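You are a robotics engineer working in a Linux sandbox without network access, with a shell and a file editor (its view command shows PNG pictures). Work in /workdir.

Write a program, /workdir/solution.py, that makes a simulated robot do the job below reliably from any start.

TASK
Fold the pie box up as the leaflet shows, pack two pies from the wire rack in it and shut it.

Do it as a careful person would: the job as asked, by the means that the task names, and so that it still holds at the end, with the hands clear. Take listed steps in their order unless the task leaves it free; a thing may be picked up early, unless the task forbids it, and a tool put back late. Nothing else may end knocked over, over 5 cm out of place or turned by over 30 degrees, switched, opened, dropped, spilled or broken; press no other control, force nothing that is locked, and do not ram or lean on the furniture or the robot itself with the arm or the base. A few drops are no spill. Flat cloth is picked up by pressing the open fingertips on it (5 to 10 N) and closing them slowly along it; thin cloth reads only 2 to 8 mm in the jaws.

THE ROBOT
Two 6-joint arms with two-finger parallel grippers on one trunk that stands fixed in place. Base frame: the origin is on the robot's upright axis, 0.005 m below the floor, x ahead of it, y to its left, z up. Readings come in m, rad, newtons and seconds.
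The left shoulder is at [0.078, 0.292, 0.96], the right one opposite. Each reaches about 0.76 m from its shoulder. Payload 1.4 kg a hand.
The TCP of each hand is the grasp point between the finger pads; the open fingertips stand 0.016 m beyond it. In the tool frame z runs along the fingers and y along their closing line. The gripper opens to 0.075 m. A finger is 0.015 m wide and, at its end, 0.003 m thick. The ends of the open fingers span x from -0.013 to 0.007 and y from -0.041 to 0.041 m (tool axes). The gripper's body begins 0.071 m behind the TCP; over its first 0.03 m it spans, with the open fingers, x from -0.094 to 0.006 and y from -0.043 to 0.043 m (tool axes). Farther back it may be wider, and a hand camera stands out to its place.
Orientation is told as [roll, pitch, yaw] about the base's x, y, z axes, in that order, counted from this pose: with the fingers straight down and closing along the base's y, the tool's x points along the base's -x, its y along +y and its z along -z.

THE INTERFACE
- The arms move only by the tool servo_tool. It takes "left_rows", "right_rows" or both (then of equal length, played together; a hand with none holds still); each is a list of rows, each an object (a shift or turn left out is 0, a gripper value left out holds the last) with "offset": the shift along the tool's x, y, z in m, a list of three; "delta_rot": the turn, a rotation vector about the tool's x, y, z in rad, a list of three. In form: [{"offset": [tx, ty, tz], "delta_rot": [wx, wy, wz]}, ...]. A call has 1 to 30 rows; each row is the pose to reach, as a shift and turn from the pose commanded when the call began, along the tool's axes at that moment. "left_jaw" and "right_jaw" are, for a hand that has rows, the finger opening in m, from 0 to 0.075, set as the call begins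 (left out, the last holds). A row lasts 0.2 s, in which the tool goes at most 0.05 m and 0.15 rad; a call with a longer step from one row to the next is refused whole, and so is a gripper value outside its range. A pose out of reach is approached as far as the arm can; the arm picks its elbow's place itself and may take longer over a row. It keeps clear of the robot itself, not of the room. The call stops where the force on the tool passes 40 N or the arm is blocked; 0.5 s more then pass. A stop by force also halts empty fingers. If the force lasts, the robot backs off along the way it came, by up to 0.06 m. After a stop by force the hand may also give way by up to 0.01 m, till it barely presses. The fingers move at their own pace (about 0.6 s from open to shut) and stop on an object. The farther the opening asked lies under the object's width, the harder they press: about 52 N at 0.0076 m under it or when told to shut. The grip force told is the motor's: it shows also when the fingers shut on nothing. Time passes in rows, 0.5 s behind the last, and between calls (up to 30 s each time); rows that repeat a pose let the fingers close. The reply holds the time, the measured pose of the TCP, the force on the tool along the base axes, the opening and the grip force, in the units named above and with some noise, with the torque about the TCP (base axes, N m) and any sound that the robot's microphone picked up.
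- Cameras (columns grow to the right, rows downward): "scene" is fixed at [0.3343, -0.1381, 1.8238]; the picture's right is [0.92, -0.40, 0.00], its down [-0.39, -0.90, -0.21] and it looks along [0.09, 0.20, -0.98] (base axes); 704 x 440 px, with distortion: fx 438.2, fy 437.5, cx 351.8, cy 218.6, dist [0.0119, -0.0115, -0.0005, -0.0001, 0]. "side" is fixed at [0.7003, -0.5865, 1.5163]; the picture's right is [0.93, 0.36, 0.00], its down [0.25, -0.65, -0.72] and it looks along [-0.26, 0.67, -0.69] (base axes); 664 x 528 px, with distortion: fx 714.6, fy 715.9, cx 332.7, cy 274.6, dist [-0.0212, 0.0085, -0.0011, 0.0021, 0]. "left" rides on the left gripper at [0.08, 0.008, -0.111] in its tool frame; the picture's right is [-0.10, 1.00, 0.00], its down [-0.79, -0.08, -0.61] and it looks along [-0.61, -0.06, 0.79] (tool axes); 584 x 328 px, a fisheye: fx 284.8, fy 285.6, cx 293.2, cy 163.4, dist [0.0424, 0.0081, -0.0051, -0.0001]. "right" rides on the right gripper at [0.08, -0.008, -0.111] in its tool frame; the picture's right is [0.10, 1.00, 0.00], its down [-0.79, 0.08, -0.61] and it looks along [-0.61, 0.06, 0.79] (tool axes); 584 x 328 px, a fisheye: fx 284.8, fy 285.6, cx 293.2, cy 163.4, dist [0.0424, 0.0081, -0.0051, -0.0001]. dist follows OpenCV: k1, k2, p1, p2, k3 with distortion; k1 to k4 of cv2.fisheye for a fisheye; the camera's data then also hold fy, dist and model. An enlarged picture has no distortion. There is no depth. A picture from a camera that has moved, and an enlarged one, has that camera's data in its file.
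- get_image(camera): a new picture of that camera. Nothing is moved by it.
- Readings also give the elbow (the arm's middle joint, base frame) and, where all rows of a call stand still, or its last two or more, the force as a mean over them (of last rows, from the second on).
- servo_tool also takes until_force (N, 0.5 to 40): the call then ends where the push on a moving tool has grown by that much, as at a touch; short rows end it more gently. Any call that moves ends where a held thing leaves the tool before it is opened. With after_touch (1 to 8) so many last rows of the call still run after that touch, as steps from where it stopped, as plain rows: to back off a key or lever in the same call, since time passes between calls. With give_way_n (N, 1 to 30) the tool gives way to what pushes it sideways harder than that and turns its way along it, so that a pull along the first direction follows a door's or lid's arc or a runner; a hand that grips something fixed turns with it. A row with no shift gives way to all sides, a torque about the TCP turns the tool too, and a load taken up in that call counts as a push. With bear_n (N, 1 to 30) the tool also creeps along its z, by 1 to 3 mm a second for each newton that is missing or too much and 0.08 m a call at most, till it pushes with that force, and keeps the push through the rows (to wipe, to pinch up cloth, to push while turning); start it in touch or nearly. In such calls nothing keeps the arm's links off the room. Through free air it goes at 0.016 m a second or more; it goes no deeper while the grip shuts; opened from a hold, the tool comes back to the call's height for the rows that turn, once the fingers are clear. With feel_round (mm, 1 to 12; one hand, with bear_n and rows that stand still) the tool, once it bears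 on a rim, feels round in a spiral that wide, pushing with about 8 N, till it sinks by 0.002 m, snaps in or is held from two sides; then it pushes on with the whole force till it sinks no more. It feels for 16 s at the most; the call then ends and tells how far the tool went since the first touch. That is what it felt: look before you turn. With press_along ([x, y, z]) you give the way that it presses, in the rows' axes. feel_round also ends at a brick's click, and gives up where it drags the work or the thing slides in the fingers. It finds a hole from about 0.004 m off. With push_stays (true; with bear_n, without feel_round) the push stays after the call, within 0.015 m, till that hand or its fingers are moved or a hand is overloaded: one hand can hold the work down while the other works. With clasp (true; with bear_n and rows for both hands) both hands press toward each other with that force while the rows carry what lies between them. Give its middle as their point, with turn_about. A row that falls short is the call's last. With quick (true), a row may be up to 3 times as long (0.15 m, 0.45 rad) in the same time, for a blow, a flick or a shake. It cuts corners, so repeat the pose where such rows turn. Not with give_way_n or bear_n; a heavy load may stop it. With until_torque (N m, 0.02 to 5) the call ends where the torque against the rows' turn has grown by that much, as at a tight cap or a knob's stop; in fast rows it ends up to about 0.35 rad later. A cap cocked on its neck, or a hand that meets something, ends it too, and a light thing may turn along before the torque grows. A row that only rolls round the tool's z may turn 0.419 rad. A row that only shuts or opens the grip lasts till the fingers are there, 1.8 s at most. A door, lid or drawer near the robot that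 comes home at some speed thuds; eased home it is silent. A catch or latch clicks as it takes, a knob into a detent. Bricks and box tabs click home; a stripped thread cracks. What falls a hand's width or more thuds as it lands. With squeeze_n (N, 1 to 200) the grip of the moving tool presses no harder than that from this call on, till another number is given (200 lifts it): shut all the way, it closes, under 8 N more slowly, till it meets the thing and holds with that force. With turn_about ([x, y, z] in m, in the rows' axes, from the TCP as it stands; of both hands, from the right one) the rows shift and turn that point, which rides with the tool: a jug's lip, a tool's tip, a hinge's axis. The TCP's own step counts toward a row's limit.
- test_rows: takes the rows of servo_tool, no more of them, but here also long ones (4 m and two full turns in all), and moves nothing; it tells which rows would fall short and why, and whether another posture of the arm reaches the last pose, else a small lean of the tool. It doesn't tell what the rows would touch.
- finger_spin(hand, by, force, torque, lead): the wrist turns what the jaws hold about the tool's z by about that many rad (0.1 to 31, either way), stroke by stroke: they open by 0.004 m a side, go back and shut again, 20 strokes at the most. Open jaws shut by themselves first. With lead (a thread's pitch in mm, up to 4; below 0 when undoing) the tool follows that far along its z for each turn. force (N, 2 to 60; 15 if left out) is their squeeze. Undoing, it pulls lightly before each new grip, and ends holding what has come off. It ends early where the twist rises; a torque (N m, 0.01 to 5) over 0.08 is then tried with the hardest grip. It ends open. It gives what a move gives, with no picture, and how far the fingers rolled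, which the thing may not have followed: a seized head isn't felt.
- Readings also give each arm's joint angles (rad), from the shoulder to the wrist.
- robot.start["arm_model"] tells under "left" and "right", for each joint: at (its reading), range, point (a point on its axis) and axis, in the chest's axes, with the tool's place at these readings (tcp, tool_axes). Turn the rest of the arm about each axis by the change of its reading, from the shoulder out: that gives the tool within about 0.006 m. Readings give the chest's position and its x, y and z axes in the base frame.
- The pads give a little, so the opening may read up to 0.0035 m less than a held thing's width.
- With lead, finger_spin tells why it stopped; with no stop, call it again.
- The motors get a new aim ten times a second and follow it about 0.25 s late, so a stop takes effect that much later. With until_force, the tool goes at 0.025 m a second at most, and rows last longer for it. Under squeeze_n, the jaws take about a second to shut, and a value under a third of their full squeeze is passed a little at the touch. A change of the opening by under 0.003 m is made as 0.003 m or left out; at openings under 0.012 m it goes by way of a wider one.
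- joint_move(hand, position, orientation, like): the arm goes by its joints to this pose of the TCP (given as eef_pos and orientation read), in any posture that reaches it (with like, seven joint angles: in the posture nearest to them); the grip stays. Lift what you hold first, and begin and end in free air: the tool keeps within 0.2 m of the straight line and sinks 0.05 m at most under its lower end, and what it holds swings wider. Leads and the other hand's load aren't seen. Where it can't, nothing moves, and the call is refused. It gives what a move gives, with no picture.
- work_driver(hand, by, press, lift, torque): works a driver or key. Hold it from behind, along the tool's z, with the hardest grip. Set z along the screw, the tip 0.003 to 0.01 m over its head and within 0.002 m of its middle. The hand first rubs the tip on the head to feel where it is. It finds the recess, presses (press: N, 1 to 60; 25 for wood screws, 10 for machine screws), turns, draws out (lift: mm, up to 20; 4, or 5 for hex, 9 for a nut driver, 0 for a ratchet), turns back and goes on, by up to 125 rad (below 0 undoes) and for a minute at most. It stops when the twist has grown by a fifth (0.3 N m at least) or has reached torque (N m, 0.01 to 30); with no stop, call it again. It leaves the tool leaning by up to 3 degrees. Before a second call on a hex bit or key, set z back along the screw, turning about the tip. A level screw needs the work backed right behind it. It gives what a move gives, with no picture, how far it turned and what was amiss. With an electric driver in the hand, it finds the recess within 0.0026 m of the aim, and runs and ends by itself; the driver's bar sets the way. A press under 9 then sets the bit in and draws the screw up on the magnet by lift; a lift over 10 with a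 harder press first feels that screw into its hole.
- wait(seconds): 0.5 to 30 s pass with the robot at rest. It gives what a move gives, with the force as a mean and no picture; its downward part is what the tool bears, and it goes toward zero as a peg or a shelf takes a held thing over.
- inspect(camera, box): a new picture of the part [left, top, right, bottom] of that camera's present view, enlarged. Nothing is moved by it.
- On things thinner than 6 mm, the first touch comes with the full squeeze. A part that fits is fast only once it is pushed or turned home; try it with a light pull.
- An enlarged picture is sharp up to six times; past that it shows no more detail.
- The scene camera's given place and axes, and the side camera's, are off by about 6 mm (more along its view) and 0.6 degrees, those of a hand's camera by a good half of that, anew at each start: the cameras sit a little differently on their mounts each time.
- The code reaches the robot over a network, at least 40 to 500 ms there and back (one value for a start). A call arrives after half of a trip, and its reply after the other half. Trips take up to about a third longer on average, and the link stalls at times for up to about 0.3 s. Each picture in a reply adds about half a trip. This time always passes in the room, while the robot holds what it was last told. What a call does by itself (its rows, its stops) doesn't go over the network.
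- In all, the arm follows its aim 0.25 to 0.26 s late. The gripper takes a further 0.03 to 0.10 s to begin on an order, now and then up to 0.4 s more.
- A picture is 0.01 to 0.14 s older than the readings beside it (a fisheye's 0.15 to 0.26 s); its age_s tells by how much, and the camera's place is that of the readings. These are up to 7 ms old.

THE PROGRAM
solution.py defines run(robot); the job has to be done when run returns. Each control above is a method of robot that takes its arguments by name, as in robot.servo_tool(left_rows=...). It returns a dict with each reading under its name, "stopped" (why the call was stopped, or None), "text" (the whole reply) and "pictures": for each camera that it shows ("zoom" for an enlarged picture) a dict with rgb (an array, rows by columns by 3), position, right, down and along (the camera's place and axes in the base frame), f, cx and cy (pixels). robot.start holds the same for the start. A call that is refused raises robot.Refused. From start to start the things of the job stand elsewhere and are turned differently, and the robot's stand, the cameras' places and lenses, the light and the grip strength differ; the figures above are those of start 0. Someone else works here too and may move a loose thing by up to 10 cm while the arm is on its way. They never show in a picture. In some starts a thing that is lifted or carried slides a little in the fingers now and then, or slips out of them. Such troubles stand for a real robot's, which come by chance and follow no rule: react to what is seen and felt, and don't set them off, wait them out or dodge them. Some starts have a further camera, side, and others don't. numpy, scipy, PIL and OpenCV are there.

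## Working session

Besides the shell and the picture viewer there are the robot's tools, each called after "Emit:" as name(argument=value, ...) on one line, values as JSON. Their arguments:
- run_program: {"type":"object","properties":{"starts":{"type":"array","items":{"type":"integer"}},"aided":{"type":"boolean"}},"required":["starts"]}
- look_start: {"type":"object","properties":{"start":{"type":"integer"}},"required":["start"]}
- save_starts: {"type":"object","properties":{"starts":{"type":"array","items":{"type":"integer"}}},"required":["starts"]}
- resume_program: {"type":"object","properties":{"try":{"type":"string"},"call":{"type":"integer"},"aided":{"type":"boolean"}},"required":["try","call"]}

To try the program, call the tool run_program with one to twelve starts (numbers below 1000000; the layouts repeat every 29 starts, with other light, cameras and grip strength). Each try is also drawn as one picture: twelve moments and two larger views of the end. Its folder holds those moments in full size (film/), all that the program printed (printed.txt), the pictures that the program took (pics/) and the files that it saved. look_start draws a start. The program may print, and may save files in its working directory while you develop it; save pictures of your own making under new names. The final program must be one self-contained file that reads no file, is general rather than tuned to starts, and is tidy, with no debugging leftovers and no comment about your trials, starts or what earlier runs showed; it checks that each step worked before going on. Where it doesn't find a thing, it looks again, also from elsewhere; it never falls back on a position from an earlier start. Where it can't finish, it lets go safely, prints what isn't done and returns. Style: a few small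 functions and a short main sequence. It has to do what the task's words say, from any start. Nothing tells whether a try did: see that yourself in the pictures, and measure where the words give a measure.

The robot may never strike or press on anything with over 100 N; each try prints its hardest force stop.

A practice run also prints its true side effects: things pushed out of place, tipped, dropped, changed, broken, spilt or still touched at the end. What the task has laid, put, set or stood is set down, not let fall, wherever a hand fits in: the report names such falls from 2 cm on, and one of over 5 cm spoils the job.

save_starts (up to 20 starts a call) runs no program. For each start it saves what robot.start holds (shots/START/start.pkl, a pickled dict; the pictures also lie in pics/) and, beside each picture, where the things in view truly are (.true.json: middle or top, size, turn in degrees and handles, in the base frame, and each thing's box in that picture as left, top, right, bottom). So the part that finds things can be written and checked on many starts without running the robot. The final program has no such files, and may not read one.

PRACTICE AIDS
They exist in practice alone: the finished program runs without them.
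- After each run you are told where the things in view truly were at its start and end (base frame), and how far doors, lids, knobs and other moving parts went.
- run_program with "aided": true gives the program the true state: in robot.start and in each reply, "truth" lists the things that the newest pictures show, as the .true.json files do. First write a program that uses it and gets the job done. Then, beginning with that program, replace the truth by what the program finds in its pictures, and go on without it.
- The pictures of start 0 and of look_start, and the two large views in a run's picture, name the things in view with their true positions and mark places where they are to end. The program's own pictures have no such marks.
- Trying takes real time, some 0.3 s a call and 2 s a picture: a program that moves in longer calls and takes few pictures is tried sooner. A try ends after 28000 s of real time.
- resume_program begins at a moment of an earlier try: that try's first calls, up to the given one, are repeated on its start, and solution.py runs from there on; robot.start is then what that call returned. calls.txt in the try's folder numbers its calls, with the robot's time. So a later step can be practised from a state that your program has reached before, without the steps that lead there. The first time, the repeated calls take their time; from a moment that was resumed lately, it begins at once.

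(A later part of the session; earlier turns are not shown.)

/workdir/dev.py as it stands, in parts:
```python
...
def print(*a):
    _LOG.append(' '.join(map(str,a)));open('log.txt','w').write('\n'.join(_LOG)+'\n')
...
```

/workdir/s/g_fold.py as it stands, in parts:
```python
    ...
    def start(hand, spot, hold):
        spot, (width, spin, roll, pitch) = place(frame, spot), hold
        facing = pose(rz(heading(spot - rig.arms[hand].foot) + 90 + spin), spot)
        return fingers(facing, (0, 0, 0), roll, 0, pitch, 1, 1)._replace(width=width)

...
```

```bash
cd /workdir && cat ends.py; tail -22 runs/090_start179/calls.txt; cat runs/090_start179/printed.txt; ls runs/090_start179 runs/090_start179/film; cat s/b_arm.py
```

```text
# ends.py RUN: last enlarged scene picture of the box of each start -> v/ends.jpg
import sys,glob,cv2,numpy as np
I=[]
for d in sorted(glob.glob('runs/%s_start*'%sys.argv[1])):
    P=sorted(glob.glob(d+'/pics/*.png'),key=lambda f:int(f.split('/')[-1].split('_')[0]))
    k=max(i for i in range(len(P)-2) if P[i].endswith('zoom.png') and P[i+1].endswith('left.png') and P[i+2].endswith('right.png'))
    R=[]
    for j in (0,2):
        im=cv2.imread(P[k+j])
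        if j: im=im[:200,140:440]
        s=min(300/im.shape[1],230/im.shape[0]);im=cv2.resize(im,None,fx=s,fy=s,interpolation=cv2.INTER_AREA)
        R.append(cv2.copyMakeBorder(im,0,230-im.shape[0],0,300-im.shape[1],0))
    im=np.hstack(R);cv2.putText(im,d.split('start')[1],(3,15),0,.5,(0,255,255),1);I.append(im)
I+=[0*I[0]]*(-len(I)%3)
cv2.imwrite('v/ends.jpg',np.vstack([np.hstack(I[i:i+3]) for i in range(0,len(I),3)]))
37 87.2 s get_image
38 88.8 s servo_tool
39 92.7 s servo_tool
40 93.9 s wait
41 94.0 s get_image
42 95.3 s servo_tool
43 100.2 s servo_tool
44 101.4 s wait
45 101.6 s get_image
46 102.8 s servo_tool
47 106.1 s servo_tool
48 107.2 s wait
49 107.5 s get_image
50 108.7 s servo_tool
51 114.0 s servo_tool
52 116.0 s servo_tool
53 117.9 s servo_tool
54 119.0 s servo_tool
55 119.8 s joint_move
56 120.7 s joint_move
57 121.7 s servo_tool
58 126.2 s servo_tool
Gave up: a move fell short. Not done: finding the things; folding up the sides; folding in the ears; closing the front wall; folding the back wall, wings and flap; packing the pies; shutting the lid; putting the rack back if it was pulled.
runs/090_start179:
calls.txt
film
film.png
pics
printed.txt
solution.py

runs/090_start179/film:
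00_0s.png
01_6s.png
02_21s.png
03_29s.png
04_43s.png
05_52s.png
06_68s.png
07_77s.png
08_93s.png
09_106s.png
10_114s.png
11_126s.png
# ---------------------------------------------------------------- arms

JOINTS = [0, 1, 3, 4, 5, 6]
SQUARE = np.radians([0, 0, 90, 90, 90, 0])
LAG_UP = np.array([4.0, 11.0, 6.0, 7.0, 9.5, 6.5]) * 1e-3      # how far friction holds a joint back, rad
LAG_DOWN = -np.array([4.0, 18.0, 7.0, 8.5, 9.5, 6.0]) * 1e-3
STIFFNESS = np.array([80.0, 80, 80, 10, 10, 10])              # of the joints, N m per rad
PLAY = np.array([3.0, 1.0, 0.0, 0.0, 1.2, 1.0]) * 1e-3         # gear play behind the encoders, rad
LINK_MASS = np.array([1.47, 0.98, 0.47, 0.4, 0.6])
# Unknowns of an arm: its mount (6), joint zeros (6), sag per N m (6), link shifts (15), camera mount (6).
ERROR_MEAN = np.r_[np.zeros(12), 0, 0.8, 0.3, 7, 3, 0, np.zeros(21)] * 1e-3
ERROR_SPREAD = np.r_[[6000] * 3, [10] * 3, 1, 1, 1, 45, 35, 35, 0.01, 0.3, 0.3, 4, 4, 0.01,
                     [900] * 15, [3500] * 3, [4.5] * 3] * 1e-3


def finger_balls(*rows):
    return [(x, side * radius * 0.6, z, radius, side / 2) for side in (-1, 1) for z, radius, row in rows for x in row]


def opened(balls, width):
    return balls[:, :3] + np.multiply.outer(width, np.outer(balls[:, 4], [0, 1, 0]))


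# Balls that fill a hand: centre in the tool's frame, radius, and how the ball moves with the opening.
TIP_BALLS = np.array(finger_balls((13, 2, (5, -4)), (4, 3, (4, -4, -11)), (-5, 5, (2, -8, -17)), (-15, 7, (0, -12, -24)),
                                  (-25, 8, (-1, -17, -33))))
HAND_BALLS = np.array(
    finger_balls((-15, 7, (0, -24)), (-35, 10, (-3, -22, -41)), (-55, 13, (-5, -32, -60)), (-76, 15, (-8, -40, -72)))
    + [(x, y, -88, 20, 0) for x in (-10, -44, -78) for y in (-26, 26)]
    + [(-44, 0, -120, 42, 0), (-44, 0, -166, 42, 0), (86, 0, -119, 30, 0), (35, 0, -122, 18, 0)])


class Arm:
    """Kinematics of one arm: as its motors tell it, and as the cameras show it to be."""

    def __init__(self, hand, start):
        model, chest = start["arm_model"][hand], np.array(start["chest position"])
        self.hand = hand
        self.zero = np.array(model["at"])[JOINTS]
        self.limits = np.array(model["range"])[JOINTS].T
        self.points = (np.array(model["point"])[JOINTS] + chest) * 1000
        self.axes = unit(np.array(model["axis"])[JOINTS])
        self.tool = pose(turn(rotvec(np.array(model["tool_axes"]).T)), (model["tcp"] + chest) * 1000)
        self.lens = inv(self.tool) @ camera_pose(start["pictures"][hand])
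        self.error = ERROR_MEAN.copy()
        self.joints = self.zero.copy()      # as read
        self.goal = self.zero.copy()        # as wanted
        self.order = self.zero.copy()       # as told to the motors
        self.load = np.zeros(6)             # part of the order that makes the tool push
        self.slack = np.zeros(6)            # side of the gear play, -1 to 1
        self.jaw = start[hand + "_grip_width"] * 1000
        tool, pts, axes = self.chain(SQUARE)
        wrist = np.r_[pts[5, :2], pts[4, 2]]
        self.wrist = place(inv(tool), wrist)
        self.foot = np.r_[pts[0, :2], pts[1, 2]]
        self.lengths = norm(np.diff([self.foot, *pts[1:4], wrist], axis=0), axis=1)
        self.crook = np.arcsin(unit(pts[3] - pts[2])[2])
        self.signs = np.sign([axes[0, 2], axes[4, 0], axes[5, 2]])
        aside = pose(rz(55 if hand == "left" else -40), self.foot)
        self.rest = self.inverse(aside @ pose(DOWN, [260, 0, 10]))

    def chain(self, joints, error=None):
        """Tool pose, joint points and joint axes."""
        frame = pose()
        if error is not None:
            frame = pose(at=self.foot) @ nudge(error[:6]) @ pose(at=-self.foot)
        spins = turn(self.axes * (joints - self.zero)[..., None])
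        points, axes = [], []
        for i in range(6):
            if error is not None and i:
                frame = frame @ pose(at=error[15 + 3 * i:18 + 3 * i])
            spin = spins[..., i, :, :]
            frame = frame @ pose(spin, self.points[i] - spin @ self.points[i])
            points.append(place(frame, self.points[i]))
            axes.append(frame[..., :3, :3] @ self.axes[i])
        return frame @ self.tool, np.stack(points, -2), np.stack(axes, -2)

    def weight(self, joints):
        """Torque of the arm's own weight about each joint."""
        tool, points, axes = self.chain(joints)
        ends = np.concatenate([points, tool[..., None, :3, 3]], -2)
        middles = (ends[..., 1:-1, :] + ends[..., 2:, :]) / 2
        carried = np.triu(np.ones((6, 5)), -1) * LINK_MASS
        moments = carried @ middles - carried.sum(1)[:, None] * points
        return (np.cross(moments, [0, 0, -9.81e-3]) * axes).sum(-1)

    def strain(self, joints, force, point):
        """How far the motors must be led for this point of the tool to push with this force."""
        tool, points, axes = self.chain(joints)
        levers = place(tool, point[..., None, :]) - points
        return (axes * np.cross(levers, force)).sum(-1) / 1000 / STIFFNESS

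    def burden(self, point, most):
        """How far the joints are bent now, but no farther than by that force on this point of the tool."""
        bend = self.load + self.goal - self.joints
        force = np.linalg.lstsq(self.strain(self.joints, np.eye(3)[:, None], point).T, bend, rcond=None)[0]
        return bend * most / max(norm(force), most)

    def true(self, joints, slack=0.0, error=None):
        error = self.error if error is None else error
        return self.chain(joints + error[6:12] + error[12:18] * self.weight(joints) - PLAY * slack, error)[0]

    def now(self):
        return self.true(self.joints, self.slack)

    def camera(self, joints, slack, error):
        return self.true(joints, slack, error) @ self.lens @ nudge(error[-6:])

    def inverse(self, tool):
        """Joint angles that the motors would tell for these tool poses."""
        side, upper, fore, drop = self.lengths
        wrist = place(tool, self.wrist) - self.foot
        yaw = np.arctan2(wrist[..., 1], wrist[..., 0])
        rot = rz(-np.degrees(yaw)) @ tool[..., :3, :3] @ DOWN
        pitch = np.arctan2(rot[..., 0, 2], rot[..., 2, 2])
        roll = -np.arcsin(np.clip(rot[..., 1, 2], -1, 1))
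        spin = np.arctan2(rot[..., 1, 0], rot[..., 1, 1])
        out = norm(wrist[..., :2], axis=-1) - side + drop * np.sin(pitch)
        up = wrist[..., 2] + drop * np.cos(pitch)
        stretch = (out ** 2 + up ** 2 - upper ** 2 - fore ** 2) / (2 * upper * fore)
        bend = np.arccos(np.clip(stretch, -1, 1)) - np.maximum(stretch - 1, 0)
        lean = np.arctan2(out, up) - np.arctan2(fore * np.sin(bend), upper + fore * np.cos(bend))
        elbow = bend + self.crook
        return np.stack([self.signs[0] * yaw, lean, elbow, pitch + np.pi - lean - elbow,
                         np.pi / 2 + self.signs[1] * roll, self.signs[2] * spin], -1)

    def solve(self, tool):
        """Joint readings at which the tool truly has these poses."""
        ideal = self.inverse(tool)
        joints = ideal - self.error[6:12]
        for _ in range(3):
            joints[..., 2] = np.maximum(joints[..., 2], self.crook + 0.15)
            zeroed = self.chain(joints + self.error[6:12])[0]
            joints = self.inverse(tool @ inv(self.true(joints)) @ zeroed) - self.error[6:12]
        return joints

    def leeway(self, joints):
        """Least distance of the joints from their ends and from a straight elbow, rad."""
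        ends = np.minimum(joints - self.limits[0], self.limits[1] - joints).min(-1)
        return np.minimum(ends, (joints[..., 2] - self.crook - 0.2) / 2)

    def balls(self, joints, width, truly=True, hand=HAND_BALLS):
        """Centres and radii of balls that fill the hand and the arm, where these truly are or where the robot believes them."""
        tool, points, _ = self.chain(joints + self.error[6:12] * truly, self.error * truly)
        limbs = [points[..., i, :] * (1 - part) + points[..., i + 1, :] * part
                 for i, part in [(1, 0.5), (2, 0), (2, 0.3), (2, 0.55), (2, 0.8), (3, 0), (4, 0)]]
        centres = np.concatenate([place(tool, opened(hand, width)), np.stack(limbs, -2)], -2)
        return centres, np.r_[hand[:, 3], [42] * 6, 58]

    def orders(self, track, load, count):
        """What to tell the motors in so many rows: each joint is led by as much as friction and load hold it back."""
        part = np.linspace(0, 1, count + 1)[1:]
        track = np.stack([np.interp(part * len(track), range(len(track) + 1), one)
                          for one in np.vstack([self.goal, track]).T], -1)
        lead = np.clip(self.order - self.load - self.goal, LAG_DOWN, LAG_UP)
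        last, leads = self.goal if self.load.any() else self.joints, []
        for joints in track:
            moved = np.abs(joints - last) > 0.0015
            lead = np.where(moved, np.where(joints > last, LAG_UP, LAG_DOWN), lead)
            last = np.where(moved, joints, last)
            leads.append(lead)
        return np.clip(track + leads + self.load + part[:, None] * (load - self.load), *(self.limits + [[0.005], [-0.005]]))

    def fits_rows(self, orders):
        tools = self.chain(np.vstack([self.order, orders]))[0]
        steps = inv(tools[:-1]) @ tools[1:]
        return norm(steps[:, :3, 3], axis=1).max() < 48 and norm(rotvec(steps[:, :3, :3]), axis=1).max() < 0.147
```

```bash
cd /workdir && cat s/g_fold.py; cat runs/090_start190/printed.txt; ls runs/090_start190/film; wc -l runs/090_start190/calls.txt
```

```text
# ---------------------------------------------------------------- folding

FLIPS = (1, -1)


def other(hand):
    return HANDS[hand == "left"]


def upright(pitch, *rest):
    return (pitch / 60) ** 2


def unsupported(rig, spot):
    """The cost of pressing on card at a spot: past the table's edge, that would tip the box off."""
    return TOO_TIGHT * np.exp((12 - place(inv(rig.brink), spot)[0]) / 8)


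def holding_plans(rig, hand, xs):
    """Shut fingers that hold the blank down at a spot."""
    def aims(x, y, spin, roll, pitch):
        spot = place(rig.box.frame, [x, y, 0])
        aim = fingers(pose(rz(heading(spot - rig.arms[hand].foot) + 90 + spin), spot), (0, 0, 0), roll, 0, pitch, 1, -1)
        return [aim, raised(aim, 50)]
    return rig.plans(hand, aims, xs, (-35, 0, 35), (-90, -45, 0, 45, 90), (-35, -18, 0, 18, 35), (0, 15, 30), down=20,
                     dislike=lambda x, y, spin, roll, pitch: (y / 150) ** 2 + (roll ** 2 + pitch ** 2) / 8000
                     + unsupported(rig, place(rig.box.frame, [x, y, 0])))


def steadying_plans(rig, hand):
    """Shut fingers that lie on the front wall's top with their slanted edge, leaning away from the lid."""
    def aims(y, spin, lean):
        point = np.array([-14.0, 0, 3.5])
        aim = Aim(rig.box.frame @ pose(rz(spin) @ DOWN @ ry(lean), [65, y, 53]) @ pose(at=-point), point, 0)
        return [aim, raised(aim, 40)]
    return rig.plans(hand, aims, (0, -25, 25), (0, -20, 20, -40, 40), (55, 48), touching=FRONT + EARS, down=20,
                     dislike=lambda y, spin, lean: (y / 80) ** 2 + (spin / 80) ** 2)


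def either(rig, aims_of, *choices, **options):
    return sorted((plan for hand in HANDS for plan in rig.plans(hand, aims_of, *choices, **options)), key=lambda plan: plan.cost)


def hold_down(rig, plan, start, along=0, down=20):
    """One hand holds the box down while the other gets ready."""
    come_to_box(rig, **{other(plan.hand): start, plan.hand: raised(plan.aims[0], 12)})
    rig.press(plan.hand, plan.aims[0], (along, 0, -down))


def ease_off(rig, plan):
    rig.move(plan.hand, plan.aims[0], plan.aims[0], raised(plan.aims[0], 15))


def lift_edge(rig, hand, aim, roll, *_):
    """One fingertip holds the flat card down; the other is squeezed against the edge and lifts it as the hand rolls."""
    rig.press(hand, aim(0, 0, -2.6, 72), (0, 0, -20), beside=aim(-2, 10, -2.6, 75))
    rig.grip(hand, 0, squeeze=8)
    rig.move(hand, *[aim(1 + 8 * part, 0, roll * part, 70.5 - 8 * part) for part in np.linspace(0, 1, 9)],
             push=(0, 0, -20), jaw=0, squeeze=16)
    rep("lifted", hand)
    rig.move(hand, *[aim(9, 3, roll - 2, rig.arms[hand].jaw)] * 2)
    rig.move(hand, aim(3, 10, roll - 7, 66), aim(0, 12, 0, 72), jaw=75)


def bend_edge(rig, hand, aim, roll, edge, length):
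    """Span the panel from its crease to its edge and roll the hand."""
    rig.press(hand, aim(0, 0, -2.6, edge + 12), (0, 0, -11), beside=aim(-3, 10, -2.6, edge + 18))
    rig.move(hand, aim(3, 0, roll, rig.grip(hand, 0, squeeze=13)), push=(0, 0, -8), swing=0.08)
    rig.wait(2)
    rep("bent", hand)
    width = rig.arms[hand].jaw
    eased = max(0.62 * roll - 11 - 0.38 * np.degrees(np.arccos(min(width / length, 1))), 0)
    rig.move(hand, aim(3, 1, eased, width))
    rig.move(hand, *[aim(width / 3 - 20, 8, eased, 60 + width / 4)] * 2, aim(width / 2 - 25, 12, 0, 75), jaw=75)


def overbend(rig, hand, aim, roll, *_):
    """One fingertip holds the card down inside while the other closes and pushes the panel far over."""
    rig.press(hand, aim(-2, 0, -2.6, 72), (0, 0, -16), beside=aim(0, 10, -2.6, 75))
    for width, inward in zip((64, 58, 52, 46, 40, 35, 30, 26), (0, 0, 0, 0, 0, 3, 6, 8)):
        rig.move(hand, aim(-inward, 0, roll, width), push=(0, 0, -22 - inward / 4), jaw=width, swing=0.07)
        rep("over", hand)
    rig.wait(6)
    rep("bent", hand)
    for width in (32, 40, 50, 62, 75):
        rig.move(hand, aim(0, 0, roll, width), push=(0, 0, -14), jaw=width)
    rig.move(hand, aim(4, 10, 0, 75))


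def crease(rig, name):
    """Bend a panel of the lying blank a stage farther toward upright, with one hand."""
    hinge, length, angle = rig.box.hinge(name), rig.box.length(name), rig.box.angles[name]
    edge = length * cos(angle) + CARD * sin(angle)
    if angle < 7:
        stroke, foot, widths, rolls, after = lift_edge, edge - 71.3, (75, 60), [22.5], 10
    elif angle < 60:
        stroke, foot, widths, rolls, after = bend_edge, -5, (edge + 18, edge / 3), [48, 38, 28], min(angle + 24, 68)
    else:
        stroke, foot, widths, rolls, after = overbend, max(-length - 10, edge - 69), (75, 8), [33], 87

    def aim(x, z, roll, width, *way):
        return fingers(hinge, (foot + x, 0, z), roll, width, *way or plan.way[1:], -1)

    def aims(roll, *way):
        return [aim(0, z, -3, widths[0], *way) for z in (15, 0)] + [aim(0, 0, roll, width, *way) for width in widths]

    def dislike(roll, pitch, flip):
        return (rolls[0] - roll) / 12 + abs(pitch / 12) ** 3 + unsupported(rig, place(hinge, [foot, 0, 0]))
    cost, plan = best([either(rig, aims, rolls, (0, -10, 10, 20, -20), FLIPS, touching=(name,), down=22, dislike=dislike)])
    yield cost
    come_to_box(rig, **{plan.hand: plan.aims[0]})
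    stroke(rig, plan.hand, aim, plan.way[0], edge, length)
    rig.box = rig.box.folded({name: after})


def sprung(angle):
    """The angle that a crease keeps after it was held at this one."""
    return 0.63 * (angle - 14)


def pinch(box, name, grip, askew=0, width=3):
    """Jaws on the two faces of a panel.

    A grip tells how far from the crease and along it the fingers end, from which side they come, and which way round.
    """
    angle, (radius, along, side, flip) = box.angles[name], grip
    spot = radius * cos(angle), along, radius * sin(angle)
    return fingers(box.hinge(name), spot, angle + askew - 90, width, side * flip, flip)


def drag(rig, frame, goal, spots, widths=(0,), touching=()):
    """Bear on a lying thing among these spots of it, well clear of the pies, and slide it over the table.

    It swings the less, the wider the fingertips stand and the better they go ahead of its middle.
    Fingers that lean by more than 45 degrees no longer touch with their pads.
    """
    way, steps = unit((goal - frame)[:3, 3]), through([frame, goal], 50, 0.2) @ inv(frame)
    things, spins = rig.obstacles(["rack"]), range(-90, 91, 15)
    holds = [*product(widths, spins, [0], (0, 15, 30)), *product([0], spins, (-43, -39, -32, -18, 18, 32, 39, 43), (0, 20))]

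    def start(hand, spot, hold):
        spot, (width, spin, roll, pitch) = place(frame, spot), hold
        facing = pose(rz(heading(spot - rig.arms[hand].foot) + 90 + spin), spot)
        return fingers(facing, (0, 0, 0), roll, 0, pitch, 1, 1)._replace(width=width)

    def aims(*grip):
        aim = start(*grip)
        return [aim._replace(tool=tool) for tool in steps @ aim.tool]

    def dislike(hand, spot, hold):
        aim, reach = start(hand, spot, hold), frame[:3, :3] @ spot
        tips = place(inv(frame) @ aim.tool, aim.point + grid([0], [-aim.width / 2, aim.width / 2], [0]))
        beyond = np.max(np.abs(tips) - np.abs(spots).max(0))
        lever = abs(np.cross(reach, way)[2]) + max(-reach @ way, 0) / 4
        gap = clearance(place(aim.tool, opened(TIP_BALLS, aim.width)), TIP_BALLS[:, 3], things)
        return (TOO_TIGHT * (beyond > 3) + np.exp((7 - gap) / 2) + np.log1p((lever / (10 + aim.width)) ** 2)
                + 1 + aim.tool[2, 2] + np.exp((0.75 + aim.tool[2, 2]) * 25) - aim.width / 200)
    free = spots[clearance(place(frame, spots)[:, None], 0, things) > 6]
    _, plan = best(*([rig.plans(hand, aims, [hand], free, holds, touching=touching, down=12, dislike=dislike)] for hand in HANDS))
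    hand, (first, *later, last), push = plan.hand, plan.aims, (4.5 * way - [0, 0, 10]) @ rig.box.frame[:3, :3]
    come_to_box(rig, **{hand: raised(first, 25)})
    rig.press(hand, first, (0, 0, -10))
    rig.move(hand, first, first, push=push)
    rig.move(hand, *later, last, last, push=push, step=8)
    rep("dragged", hand, snap=True)
    rig.move(hand, last, last, last)
    rig.move(hand, raised(last, 25))


def standing_sides(box):
    return [name for name in SIDES if box.angles[name] > 55]


def lead_box(rig, boxes, sides):
    """Take the box by one of these sides and lead it through these states.

    That sets the side upright: a little inward while the front wall has to pass it, then a little outward for the wings.
    """
    def aims(name, *grip):
        angle = 86 if rig.loose == LID else min(rig.box.angles[name] + 15, 92)
        steps = [pinch(box.folded({name: angle}), name, (20, *grip)) for box in boxes]
        return [drawn_back(steps[0], 50)._replace(width=34), *steps, drawn_back(steps[-1], 50)]
    cost, plan = best([either(rig, aims, sides, (0, -20, 20), (0, 15, -15, 30, -30, 40, -40), FLIPS,
                              touching=SIDES, boxes=boxes[:1] + boxes + boxes[-1:])])
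    yield cost
    back, *steps, away = plan.aims
    come_to_box(rig, **{plan.hand: back})
    rig.move(plan.hand, steps[0])
    rig.take(plan.hand)
    rig.move(plan.hand, *[raised(aim, 2) for aim in steps], steps[-1], step=10, swing=0.05)
    rep("led", plan.hand)
    rig.box = boxes[-1]
    rig.grip(plan.hand, 25)
    rig.move(plan.hand, away)


def square_side(rig, name):
    return lead_box(rig, [rig.box], [name])


def shift_box(rig, frame):
    return lead_box(rig, [Box(one, rig.box.angles) for one in through([rig.box.frame, frame], 40, 0.2)], standing_sides(rig.box))


def tip_box(rig, name, end):
    """Tip the box over a wall's crease and back, so that the table folds that wall. The lying card needs room to slide."""
    hinge, angles = rig.box.hinge(name), np.linspace(0, end, round(end / 14))
    boxes = [Box(hinge @ pose(ry(angle)) @ inv(hinge) @ rig.box.frame, {**rig.box.angles, name: max(angle, sprung(end) - 5)})
             for angle in [*angles, end, end, *angles[::-1]]]
    for cost in lead_box(rig, boxes, SIDES):
        yield cost + np.exp(4 - clearance(rig.box.edges()[:, 0], 0, rig.obstacles()) / 6)


def turn_panel(rig, name, ends, grips, touching=(), others={}):
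    """Take a panel by its faces and turn it about its crease while the other hand holds the box down.

    Jaws that start askew turn the panel as they shut, which spares the wrist some of the turn; so do other creases that open.
    """
    box, start = rig.box, rig.box.angles[name]
    spots = [-30, 0, 30] + [-200, -150, -95] * int(box.angles["back wall"] < 6) + [95, 152] * int(box.angles["front wall"] < 6)

    def states(first, last, count):
        return [box.folded({name: angle}).folded(others, part) for angle, part in np.linspace(first, last, count)]

    def aims(end, grip, askew, count=5):
        ready = pinch(box, name, grip, askew, 34 + 0.8 * askew)
        turning = [pinch(state, name, grip) for state in states((start + askew, 0), (end, 1), count)]
        return [drawn_back(ready, 45), ready, *turning]

    def dislike(end, grip, askew):
        return ends.index(end) * 0.7 + grips.index(grip) / len(grips) / 3 + askew / 100
    askews, boxes = np.unique(np.clip([0, 25, 45], 0, max(105 - start, 0))), [box, box, *states((start, 0), (start, 1), 5)]
    works = [rig.plans(hand, aims, ends, grips, askews, touching=(name, *touching), boxes=others and boxes, dislike=dislike)
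             for hand in HANDS]
    cost, work, hold = best(*((work, steadying_plans(rig, other(hand)) if rig.packed else holding_plans(rig, other(hand), spots))
                              for hand, work in zip(HANDS, works) if work))
    yield cost
    (end, grip, askew), (back, ready, taken, *turned) = work.way, aims(*work.way, 10)
    hold_down(rig, hold, back, down=16)
    rig.move(work.hand, ready)
    rep("ready", work.hand, snap=True)
    rig.move(work.hand, taken, step=8, jaw=20 + askew / 4)
    rig.take(work.hand)
    rig.move(work.hand, *turned, swing=0.13)
    rig.wait(14 if name in WINGS else 3)      # the longer a crease is held, the less it springs back
    rep("turned", work.hand, snap=True)
    rig.box = box.folded({name: sprung(end)}).folded(others, 0.5)
    eased = [pinch(state, name, grip) for state in states((end, 1), (max(sprung(end), start + askew), 0.5), 9)]
    rig.move(work.hand, *eased, swing=0.14)
    rig.grip(work.hand, 18)
    rig.move(work.hand, drawn_back(eased[-1], 45))
    ease_off(rig, hold)


def fold_in(rig, name):
    """Fold an ear or a wing so far over that it stays square; where the wrist can't turn that far, part of the way.

    Fingers whose wide side faces the crease have to lean away from it, and on a wing they would meet the flap.
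    """
    up = int(np.sign(rig.box.hinge(name)[2, 1]))
    radius, along, last, touching = (46, 3, 160, ()) if name in EARS else (34, 8, 156, LID[1:3])
    sides = [(side, up) for side in (90, 80, 100, 75, 70, 110, 60)] + [(side, -up) for side in (75, 65, 85, 55) if name in EARS]
    return turn_panel(rig, name, [last] + [end for end in (135, 105) if sprung(end) > rig.box.angles[name] + 15],
                      [(radius, along * up, side * up, flip) for side, flip in sides], touching)


def fold_flap(rig):
    """The flap is left springy, so that it clamps the shut lid. A lid that has been down before is drawn back for it."""
    opened = {name: most for name, most in (("back wall", 40), ("lid", 10)) if rig.box.angles[name] > most}
    return turn_panel(rig, "flap", [104], list(product([20], [0], (0, 20, -20, 40, -40, 60, -60), FLIPS)), others=opened)


# The upper fingertip (x, z), the hand's roll and its opening, from the front wall's crease.
ROLL_UP = [(120, 22, -35, 0), (90, 22, -40, 0), (76, 52, -45, 15), (57, 73, -45, 30), (34, 86, -45, 44), (12, 90, -45, 44),
           (-3, 90, -43, 44), (-13, 83, -41, 44), (-17, 72, -39, 44), (-18, 62, -37, 44), (-18, 55, -36, 48),
           (-19, 50, -35, 48), (-20, 49, -35, 48), (-26, 53, -33, 54), (-33, 54, -30, 60), (-39, 52, -25, 66)]
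ROLL_IN = [(-41, 46, -19, 66), (-41, 40, -13, 66), (-39, 33, -7, 66), (-36, 27, -3, 62), (-33, 21, 0, 57), (-29, 16, 0, 51),
           (-26, 14, 0, 45)]
ROLL_BACK = [(5, 84, -50, 75), (-20, 88, -50, 75), (-36, 91, -45, 75), (-46, 84, -40, 66), (-44, 68, -28, 55), (-42, 54, -16, 48),
             (-40, 43, -6, 44), (-36, 33, 0, 40), (-31, 26, 0, 35)]


def close_wall(rig, hand, aim, width):
    """Hard pinches walk the inner wall's tabs over the base to the slots."""
    for _ in range(10):
        rig.move(hand, aim, jaw=width)
        rig.move(hand, *[aim] * 6, jaw=0)
        rep("pinch", hand)
        if rig.arms[hand].jaw < 12:
            return
    raise Trouble("the front wall does not close")


def clinch(rig, hand, aim):
    """Close the double wall, then stroke it down in a light pinch until its tabs click."""
    for width, squeeze, down in ((28, 10, 19), (16, 7, 19), (16, 12, 24), (20, 10, 22)):
        close_wall(rig, hand, aim, width)
        rig.grip(hand, 0, squeeze)
        rig.move(hand, *[aim] * 12, push=(0, 0, -down))
        rep("stroked", hand)
        rig.move(hand, *[aim] * 3)
        if rig.clicks > 1:
            break
    rig.grip(hand, 75)


def roll_front(rig):
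    """A finger rolls the front wall up and the inner wall over the ears; if these have sprung open again, both fingers do."""
    def aims(path, *way):
        return [fingers(rig.box.hinge("front wall"), (x, 0, z), roll, width, *way, -1) for x, z, roll, width in path]
    works = rig.plans("right", lambda *way: aims((ROLL_UP + ROLL_IN)[1::3], *way), (-10, 0, 10, 20, 30), FLIPS,
                      touching=FRONT + EARS[:2], dislike=upright)
    cost, work, hold = best([works, works and holding_plans(rig, "left", (-45, -32, -20))])
    yield cost
    curled = rig.box.angles["wall top"] + rig.box.angles["inner wall"] > 60
    steps = aims(ROLL_BACK if curled else ROLL_UP, *work.way)
    hold_down(rig, hold, drawn_back(steps[0], 25), down=19)
    rig.box = rig.box.folded(dict(zip(FRONT, (50, 50, 30))))
    rig.force(10, right=steps)
    rig.force(18, right=aims(ROLL_IN[5 * curled:], *work.way))
    clinch(rig, "right", *aims([(-8, 16, 0, 10)], *work.way))
    rig.box = rig.box.folded(dict(zip(FRONT, (90, 80, 100))))
    ease_off(rig, hold)


def press_tabs(rig):
    """Close the double wall if its tabs have not clicked yet, then press on its top over each of them."""
    def aims(spin, lean, flip):
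        wall = rig.box.hinge("front wall") @ pose(at=[-3.2, 0, 0])
        return [fingers(wall, (0, 0, 16), 0, 70, lean, flip)] + [
            fingers(wall @ pose(rz(spin), [0, y, 52]), (0, 0, 0), 0, 0, 0, flip) for y in (-40, 40)]
    cost, plan = best([either(rig, aims, (90, -90, 50, -50), (0, -15, 15), FLIPS, touching=FRONT + EARS, down=22,
                              dislike=lambda spin, lean, flip: upright(lean) - abs(spin) / 90 + 1)])
    yield cost
    low, *tops = plan.aims
    if rig.clicks < 2:
        come_to_box(rig, **{plan.hand: low})
        clinch(rig, plan.hand, low)
    come_to_box(rig, **{plan.hand: raised(tops[0], 15)})
    for aim in tops:
        rig.press(plan.hand, aim, (0, 0, -12))
        rig.move(plan.hand, aim, aim, push=(0, 0, -22))
        rep("tab", plan.hand)
        rig.move(plan.hand, aim, aim, raised(aim, 15))
    if rig.clicks > 1:
        rig.box = rig.seen = rig.box.folded(dict.fromkeys(FRONT + SIDES + EARS[:2], 90))
        rig.loose = LID


def behind(box, wall, name, radius, gap=CARD + 1):
    """A spot on the outer face of a panel, so far from its crease, as seen from the crease of a wall."""
    return place(inv(box.hinge(wall)) @ box.hinge(name) @ pose(ry(-box.angles[name])), [radius, 0, -gap])


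def lid_pushers(box, *way):
    """One finger lifts the lid's end and bends the lid over; the other comes to lie behind the back wall."""
    hinge, sag, aims = box.hinge("back wall"), box.angles["lid"], []
    radii = [115, 115, 107, 92, 74, 62, 62] if sag < 25 else [0] * 7 + [20, 40]
    walls = [*np.linspace(box.angles["back wall"] - 6, 91, 7), 91, 91]
    swing = [(wall, sag, radius) for wall, radius in zip(walls, radii)]
    swing += [(91, lid, 62) for lid in np.arange(56, min(sag + 6, 55), -8)[::-1]]
    for wall, lid, radius in swing:
        bent = box.folded({"back wall": wall, "lid": lid})
        upper = behind(bent, "back wall", "lid", radius)
        span = (behind(bent, "back wall", "back wall", 38, 0) - upper)[::2]
        roll, width = max(heading(span), -25 - 0.55 * wall, -62), min(norm(span), np.clip(2 * wall - 90, 0, 74))
        aims.append(fingers(hinge, upper, roll, width, *way, -1))
    overhang = place(inv(hinge), box.edges()[:, 0])[:, 0].max() - place(inv(hinge) @ aims[0].tool, aims[0].point)[0]
    return [aims[0]._replace(tool=pose(at=hinge[:3, 0] * (overhang + 22)) @ aims[0].tool), *aims, drawn_back(aims[-1], 20)]


def flap_tuckers(box, *way):
    """One finger bends the flap in behind the front wall and rolls up out of the gap; the other takes the lid down."""
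    def spot(name, radius, lid, flap=90):
        return behind(box.folded({"back wall": 90, "lid": lid, "flap": flap}), "front wall", name, radius)
    hinge = box.hinge("front wall")
    bent = (64, 118, 30, -26)       # the angles of lid and flap, the finger's distance from the flap's crease, the hand's roll
    tuck = [*np.linspace((52, box.angles["flap"], 35, -30), bent, 8), *np.linspace(bent, (81, 110, 13, -13), 8)]
    press = (81, -5), (81, 2), (85, 2), (90, 2), (95, 2)
    return ([fingers(hinge, spot("flap", radius, lid, flap), roll, 40, *way, 1) for lid, flap, radius, roll in tuck]
            + [fingers(hinge, spot("lid", 88, lid), roll, 40, *way, -1) for lid, roll in press])


def shut_lid(rig):
    """The left hand brings the lid over while the right holds the box, then backs it while the right tucks it in."""
    box = rig.box
    cost, left, right = best([
        rig.plans("left", lambda *way: lid_pushers(box, *way), range(-45, 46, 15), FLIPS, touching=LID + EARS, dislike=upright),
        rig.plans("right", lambda *way: flap_tuckers(box, *way), range(-30, 31, 15), FLIPS, touching=FRONT + EARS + LID,
                  down=8, dislike=upright)])
    more, _, hold = best([[left], steadying_plans(rig, "right")])
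    yield max(cost, more)
    (below, *steps, away), tucks = left.aims, right.aims
    hold_down(rig, hold, below, along=-5, down=18)
    rig.box = rig.seen = box.folded({"back wall": sprung(91), "lid": sprung(80)})
    if rig.force(17, left=steps) > 11:
        raise Trouble("the wings do not go in")
    ease_off(rig, hold)
    rig.move("right", drawn_back(raised(hold.aims[0], 15), 70))
    rep("released %s" % (right.way,), "left", snap=True)
    rig.box = box.folded({"back wall": 90, "lid": 50})
    rig.travel({"right": rig.arms["right"].solve(drawn_back(tucks[0], 25).tool)}, right=tucks[0].width)
    rig.lid_home = rig.force(8, left=steps[-1:] * len(tucks), right=tucks) < 12
    rig.wait(15)
    rep("pressed", "right", snap=True)
    rig.box = box.folded({"back wall": 89, "lid": 89, "flap": 62})
    rig.move("right", tucks[-1], raised(tucks[-1], 30), step=5)
    rig.move("left", away, step=5)
    rep("up", "left", snap=True)


Done: finding the things.
Done: folding up the sides.
Done: folding in the ears.
Broke off a step (roll front): the front wall does not close.
Broke off a step (roll front): the card did not give way as it should.
Gave up: it did not stay as it should. Not done: closing the front wall; folding the back wall, wings and flap; packing the pies; shutting the lid; putting the rack back if it was pulled.
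00_0s.png
01_44s.png
02_88s.png
03_142s.png
04_230s.png
05_359s.png
06_503s.png
07_695s.png
08_866s.png
09_1099s.png
10_1292s.png
11_1586s.png
821 runs/090_start190/calls.txt
```

```bash
cd /workdir && cp solution.py old/solution_090.py && sed -i 's/    k=max(i for i in range(len(P)-2) if P\[i\].endswith(.zoom.png.) and P\[i+1\].endswith(.left.png.) and P\[i+2\].endswith(.right.png.))/    k=max([i for i in range(len(P)-2) if P[i].endswith("zoom.png") and P[i+1].endswith("left.png") and P[i+2].endswith("right.png")] or [-3])/' ends.py && python3 ends.py 090 && cat > solution.py <<'E'
def run(robot):
    print(robot.start["text"])
    print(robot.start.get("arm_model"))
E
grep -n "get_image\|inspect\|wait\|joint_move" runs/090_start190/calls.txt | tail -62 | awk '{printf "%s %s %s; ", $1,$2,$4}'
```

```text
548:548 1108.7 wait; 549:549 1108.8 inspect; 550:550 1109.0 get_image; 551:551 1109.1 get_image; 554:554 1123.7 inspect; 555:555 1123.9 get_image; 563:563 1141.6 wait; 570:570 1155.0 wait; 571:571 1155.1 inspect; 572:572 1155.2 get_image; 573:573 1155.4 get_image; 576:576 1169.2 inspect; 577:577 1169.3 get_image; 585:585 1186.2 wait; 592:592 1201.8 wait; 593:593 1201.8 inspect; 594:594 1202.0 get_image; 595:595 1202.1 get_image; 598:598 1215.4 inspect; 599:599 1215.5 get_image; 608:608 1240.3 wait; 609:609 1240.4 inspect; 610:610 1240.5 get_image; 611:611 1240.7 get_image; 614:614 1253.1 inspect; 615:615 1253.3 get_image; 623:623 1268.5 wait; 624:624 1268.6 inspect; 625:625 1268.7 get_image; 626:626 1268.8 get_image; 629:629 1280.9 inspect; 630:630 1281.1 get_image; 695:695 1362.2 wait; 696:696 1362.3 inspect; 697:697 1362.5 get_image; 698:698 1362.6 get_image; 701:701 1380.6 inspect; 702:702 1380.8 get_image; 710:710 1397.0 wait; 711:711 1397.1 inspect; 712:712 1397.2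 get_image; 713:713 1397.4 get_image; 716:716 1410.8 inspect; 717:717 1411.0 get_image; 746:746 1449.0 wait; 747:747 1449.1 inspect; 748:748 1449.3 get_image; 749:749 1449.4 get_image; 752:752 1462.7 inspect; 753:753 1462.8 get_image; 761:761 1478.3 wait; 762:762 1478.4 inspect; 763:763 1478.5 get_image; 764:764 1478.7 get_image; 767:767 1492.2 inspect; 768:768 1492.4 get_image; 810:810 1555.5 joint_move; 811:811 1556.3 joint_move; 814:814 1563.2 wait; 815:815 1563.3 inspect; 816:816 1563.5 get_image; 817:817 1563.6 get_image; 
```

Emit:
resume_program(try="090_start179", call=51)

```text
start 179: the program ran to its end; ended at 114 s after 0 calls; force stops 0; side effects: none; picture: runs/091_start179/film.png
truly, at the start (base frame, m): pie box middle [0.43, 0.155, 0.725], turned 32.0 degrees; pie middle [0.702, -0.115, 0.753], turned 11.0 degrees; pie box inside top [0.43, 0.156, 0.727], turned 32.0 degrees; pie middle [0.614, -0.125, 0.752], turned 4.0 degrees; pie box left side middle [0.339, 0.098, 0.725], turned to 0.0 degrees (shut 90.0, open 0.0); pie box back wall middle [0.38, 0.235, 0.725], turned to -0.0 degrees (shut 90.0, open 0.0); pie box left back ear middle [0.29, 0.178, 0.725], turned to 0.0 degrees (shut 90.0, open 0.0); pie box front wall middle [0.481, 0.074, 0.725], turned to -0.0 degrees (shut 90.0, open 0.0); pie box left front ear middle [0.39, 0.017, 0.725], turned to -0.0 degrees (shut 90.0, open 0.0); pie box lid middle [0.333, 0.311, 0.725], turned to 0.0 degrees (shut 90.0, open 0.0); pie box left lid wing middle [0.25, 0.263, 0.725], turned to 0.0 degrees (shut 90.0, open 0.0); pie box right side middle [0.521, 0.211, 0.725], turned to -0.0 degrees (shut 90.0, open 0.0); pie box wall top middle [0.496, 0.05, 0.725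], turned to -0.0 degrees (shut 90.0, open 0.0); pie box right back ear middle [0.471, 0.291, 0.725], turned to 0.0 degrees (shut 90.0, open 0.0); pie box inner wall middle [0.511, 0.026, 0.725], turned to -0.0 degrees (shut 90.0, open 0.0); pie box right front ear middle [0.571, 0.131, 0.725], turned to -0.0 degrees (shut 90.0, open 0.0)
truly, at the end (base frame, m): pie box middle [0.43, 0.155, 0.725], turned 32.0 degrees; pie middle [0.702, -0.115, 0.753], turned 11.0 degrees; pie box inside top [0.43, 0.156, 0.727], turned 32.0 degrees; pie middle [0.614, -0.125, 0.752], turned 4.0 degrees; pie box left lid wing middle [0.25, 0.263, 0.725], turned to 0.0 degrees (shut 90.0, open 0.0); pie box lid middle [0.333, 0.311, 0.725], turned to 0.0 degrees (shut 90.0, open 0.0); pie box lid flap middle [0.288, 0.383, 0.725], turned to 0.0 degrees (shut 90.0, open 0.0); pie box left back ear middle [0.29, 0.178, 0.725], turned to 0.0 degrees (shut 90.0, open 0.0); pie box back wall middle [0.38, 0.235, 0.725], turned to -0.0 degrees (shut 90.0, open 0.0); pie box right lid wing middle [0.413, 0.365, 0.725], turned to 0.0 degrees (shut 90.0, open 0.0); pie box right back ear middle [0.471, 0.291, 0.725], turned to 0.0 degrees (shut 90.0, open 0.0); pie box left side middle [0.339, 0.098, 0.725], turned to 0.0 degrees (shut 90.0, open 0.0); pie box right side middle [0.521, 0.211, 0.725], turned to -0.0 degrees (shut 90.0, open 0.0); pie box left front ear middle [0.39, 0.017, 0.725], turned to -0.0 degrees (shut 90.0, open 0.0); pie box front wall middle [0.481, 0.074, 0.725], turned to -0.0 degrees (shut 90.0, open 0.0); pie box wall top middle [0.496, 0.05, 0.725], turned to -0.0 degrees (shut 90.0, open 0.0)
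truly, parts that move: pie box left side turns from 90 (shut) to 0 (open) degrees: 0 at the start, 0 to 0 on the way, 0 at the end; pie box back wall turns from 90 (shut) to 0 (open) degrees: -0 at the start, -0 to -0 on the way, -0 at the end; pie box left back ear turns from 90 (shut) to 0 (open) degrees: 0 at the start, 0 to 0 on the way, 0 at the end; pie box front wall turns from 90 (shut) to 0 (open) degrees: -0 at the start, -0 to -0 on the way, -0 at the end; pie box left front ear turns from 90 (shut) to 0 (open) degrees: -0 at the start, -0 to -0 on the way, -0 at the end; pie box lid turns from 90 (shut) to 0 (open) degrees: 0 at the start, 0 to 0 on the way, 0 at the end; pie box left lid wing turns from 90 (shut) to 0 (open) degrees: 0 at the start, 0 to 0 on the way, 0 at the end; pie box right side turns from 90 (shut) to 0 (open) degrees: -0 at the start, -0 to -0 on the way, -0 at the end
0.3263, 0.8838]
left_orientation: [-0.602, -0.089, 0.712]
left_contact_force: [2.7, 0.7, 0.9]
left_torque: [-0.01, 0.15, 0.04]
left_grip_width: 0.0
left_grasp_force: 40.6
left_joint angles: [-0.628, -0.192, 0.0, 2.506, 0.679, 0.977, 0.101]
left_elbow: [0.0359, 0.282, 1.2189]
left hand out of reach, approached as far as the arm can: row 23 (row 23: the arm would meet the robot's body; short by 0.004 m and 0.017 rad)
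right_eef_pos: [0.2593, -0.4678, 0.9681]
right_orientation: [0.004, 0.005, -0.696]
right_contact_force: [1.2, -0.2, 0.6]
right_torque: [-0.01, 0.15, 0.01]
right_grip_width: 0.0749
right_grasp_force: 0.0
right_joint angles: [-0.702, 0.129, 0.0, 1.737, 1.283, 1.567, -0.005]
right_elbow: [0.101, -0.3348, 1.2221]
left joints allow a turn about the tool's z of: [0.0, -2.094]
right joints allow a turn about the tool's z of: [2.094, -2.094]
chest position: [0.0, -0.0002, 0.9601]
chest axes: [[1.0, 0.0, 0.0], [0.0, 1.0, 0.0], [0.0, 0.0, 1.0]]
{'left': {'at': [0.40038, 0.41399, 0.0, 1.49156, 1.21597, 1.55701, 0.40003], 'range': [[-2.58309, 3.01942], [-1.53589, 2.05949], [0.0, 0.0], [0.03491, 3.05433], [-1.53589, 1.53589], [0.03491, 3.10669], [-2.05949, 2.05949]], 'point': [[0.06, 0.3, -0.0409], [0.0784, 0.2922, 0.0], [0.0784, 0.2922, 0.0], [0.1762, 0.2508, 0.2417], [0.4074, 0.1529, 0.2179], [0.4452, 0.137, 0.1447], [0.4093, 0.1516, 0.1086]], 'axis': [[0.0, 0.0, -1.0], [0.3898, 0.9209, 0.0], [0.0, 0.0, 0.0], [0.3898, 0.9209, 0.0], [0.3898, 0.9209, 0.0], [0.9207, -0.3897, 0.0201], [-0.0131, 0.0205, 0.9997]], 'slides': [False, False, False, False, False, False, False], 'tcp': [0.367, 0.149, -0.0229], 'tool_axes': [[-0.9999, 0.0004, -0.0132], [0.0007, 0.9998, -0.0205], [0.0131, -0.0205, -0.9997]]}, 'right': {'at': [-0.50073, 0.08988, 0.0, 1.74899, 1.30271, 1.58214, -0.4955], 'range': [[-2.58309, 3.01942], [-1.53589, 2.05949], [0.0, 0.0], [0.03491, 3.05433], [-1.53589, 1.53589], [0.03491, 3.10669], [-2.05949, 2.05949]], 'point': [[0.06, -0.3, -0.0409], [0.0776, -0.3096, 0.0], [0.0776, -0.3096, 0.0], [0.0983, -0.3209, 0.2629], [0.3195, -0.442, 0.2559], [0.3542, -0.461, 0.1819], [0.3193, -0.4424, 0.1466]], 'axis': [[0.0, 0.0, 1.0], [0.4801, 0.8772, 0.0], [0.0, 0.0, 0.0], [0.4801, 0.8772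, 0.0], [0.4801, 0.8772, 0.0], [-0.8772, 0.4801, -0.0002], [-0.0053, -0.0101, -0.9999]], 'slides': [False, False, False, False, False, False, False], 'tcp': [0.2746, -0.4435, 0.0159], 'tool_axes': [[-1.0, 0.0052, 0.0052], [0.0052, 0.9999, -0.0101], [-0.0053, -0.0101, -0.9999]]}}
```

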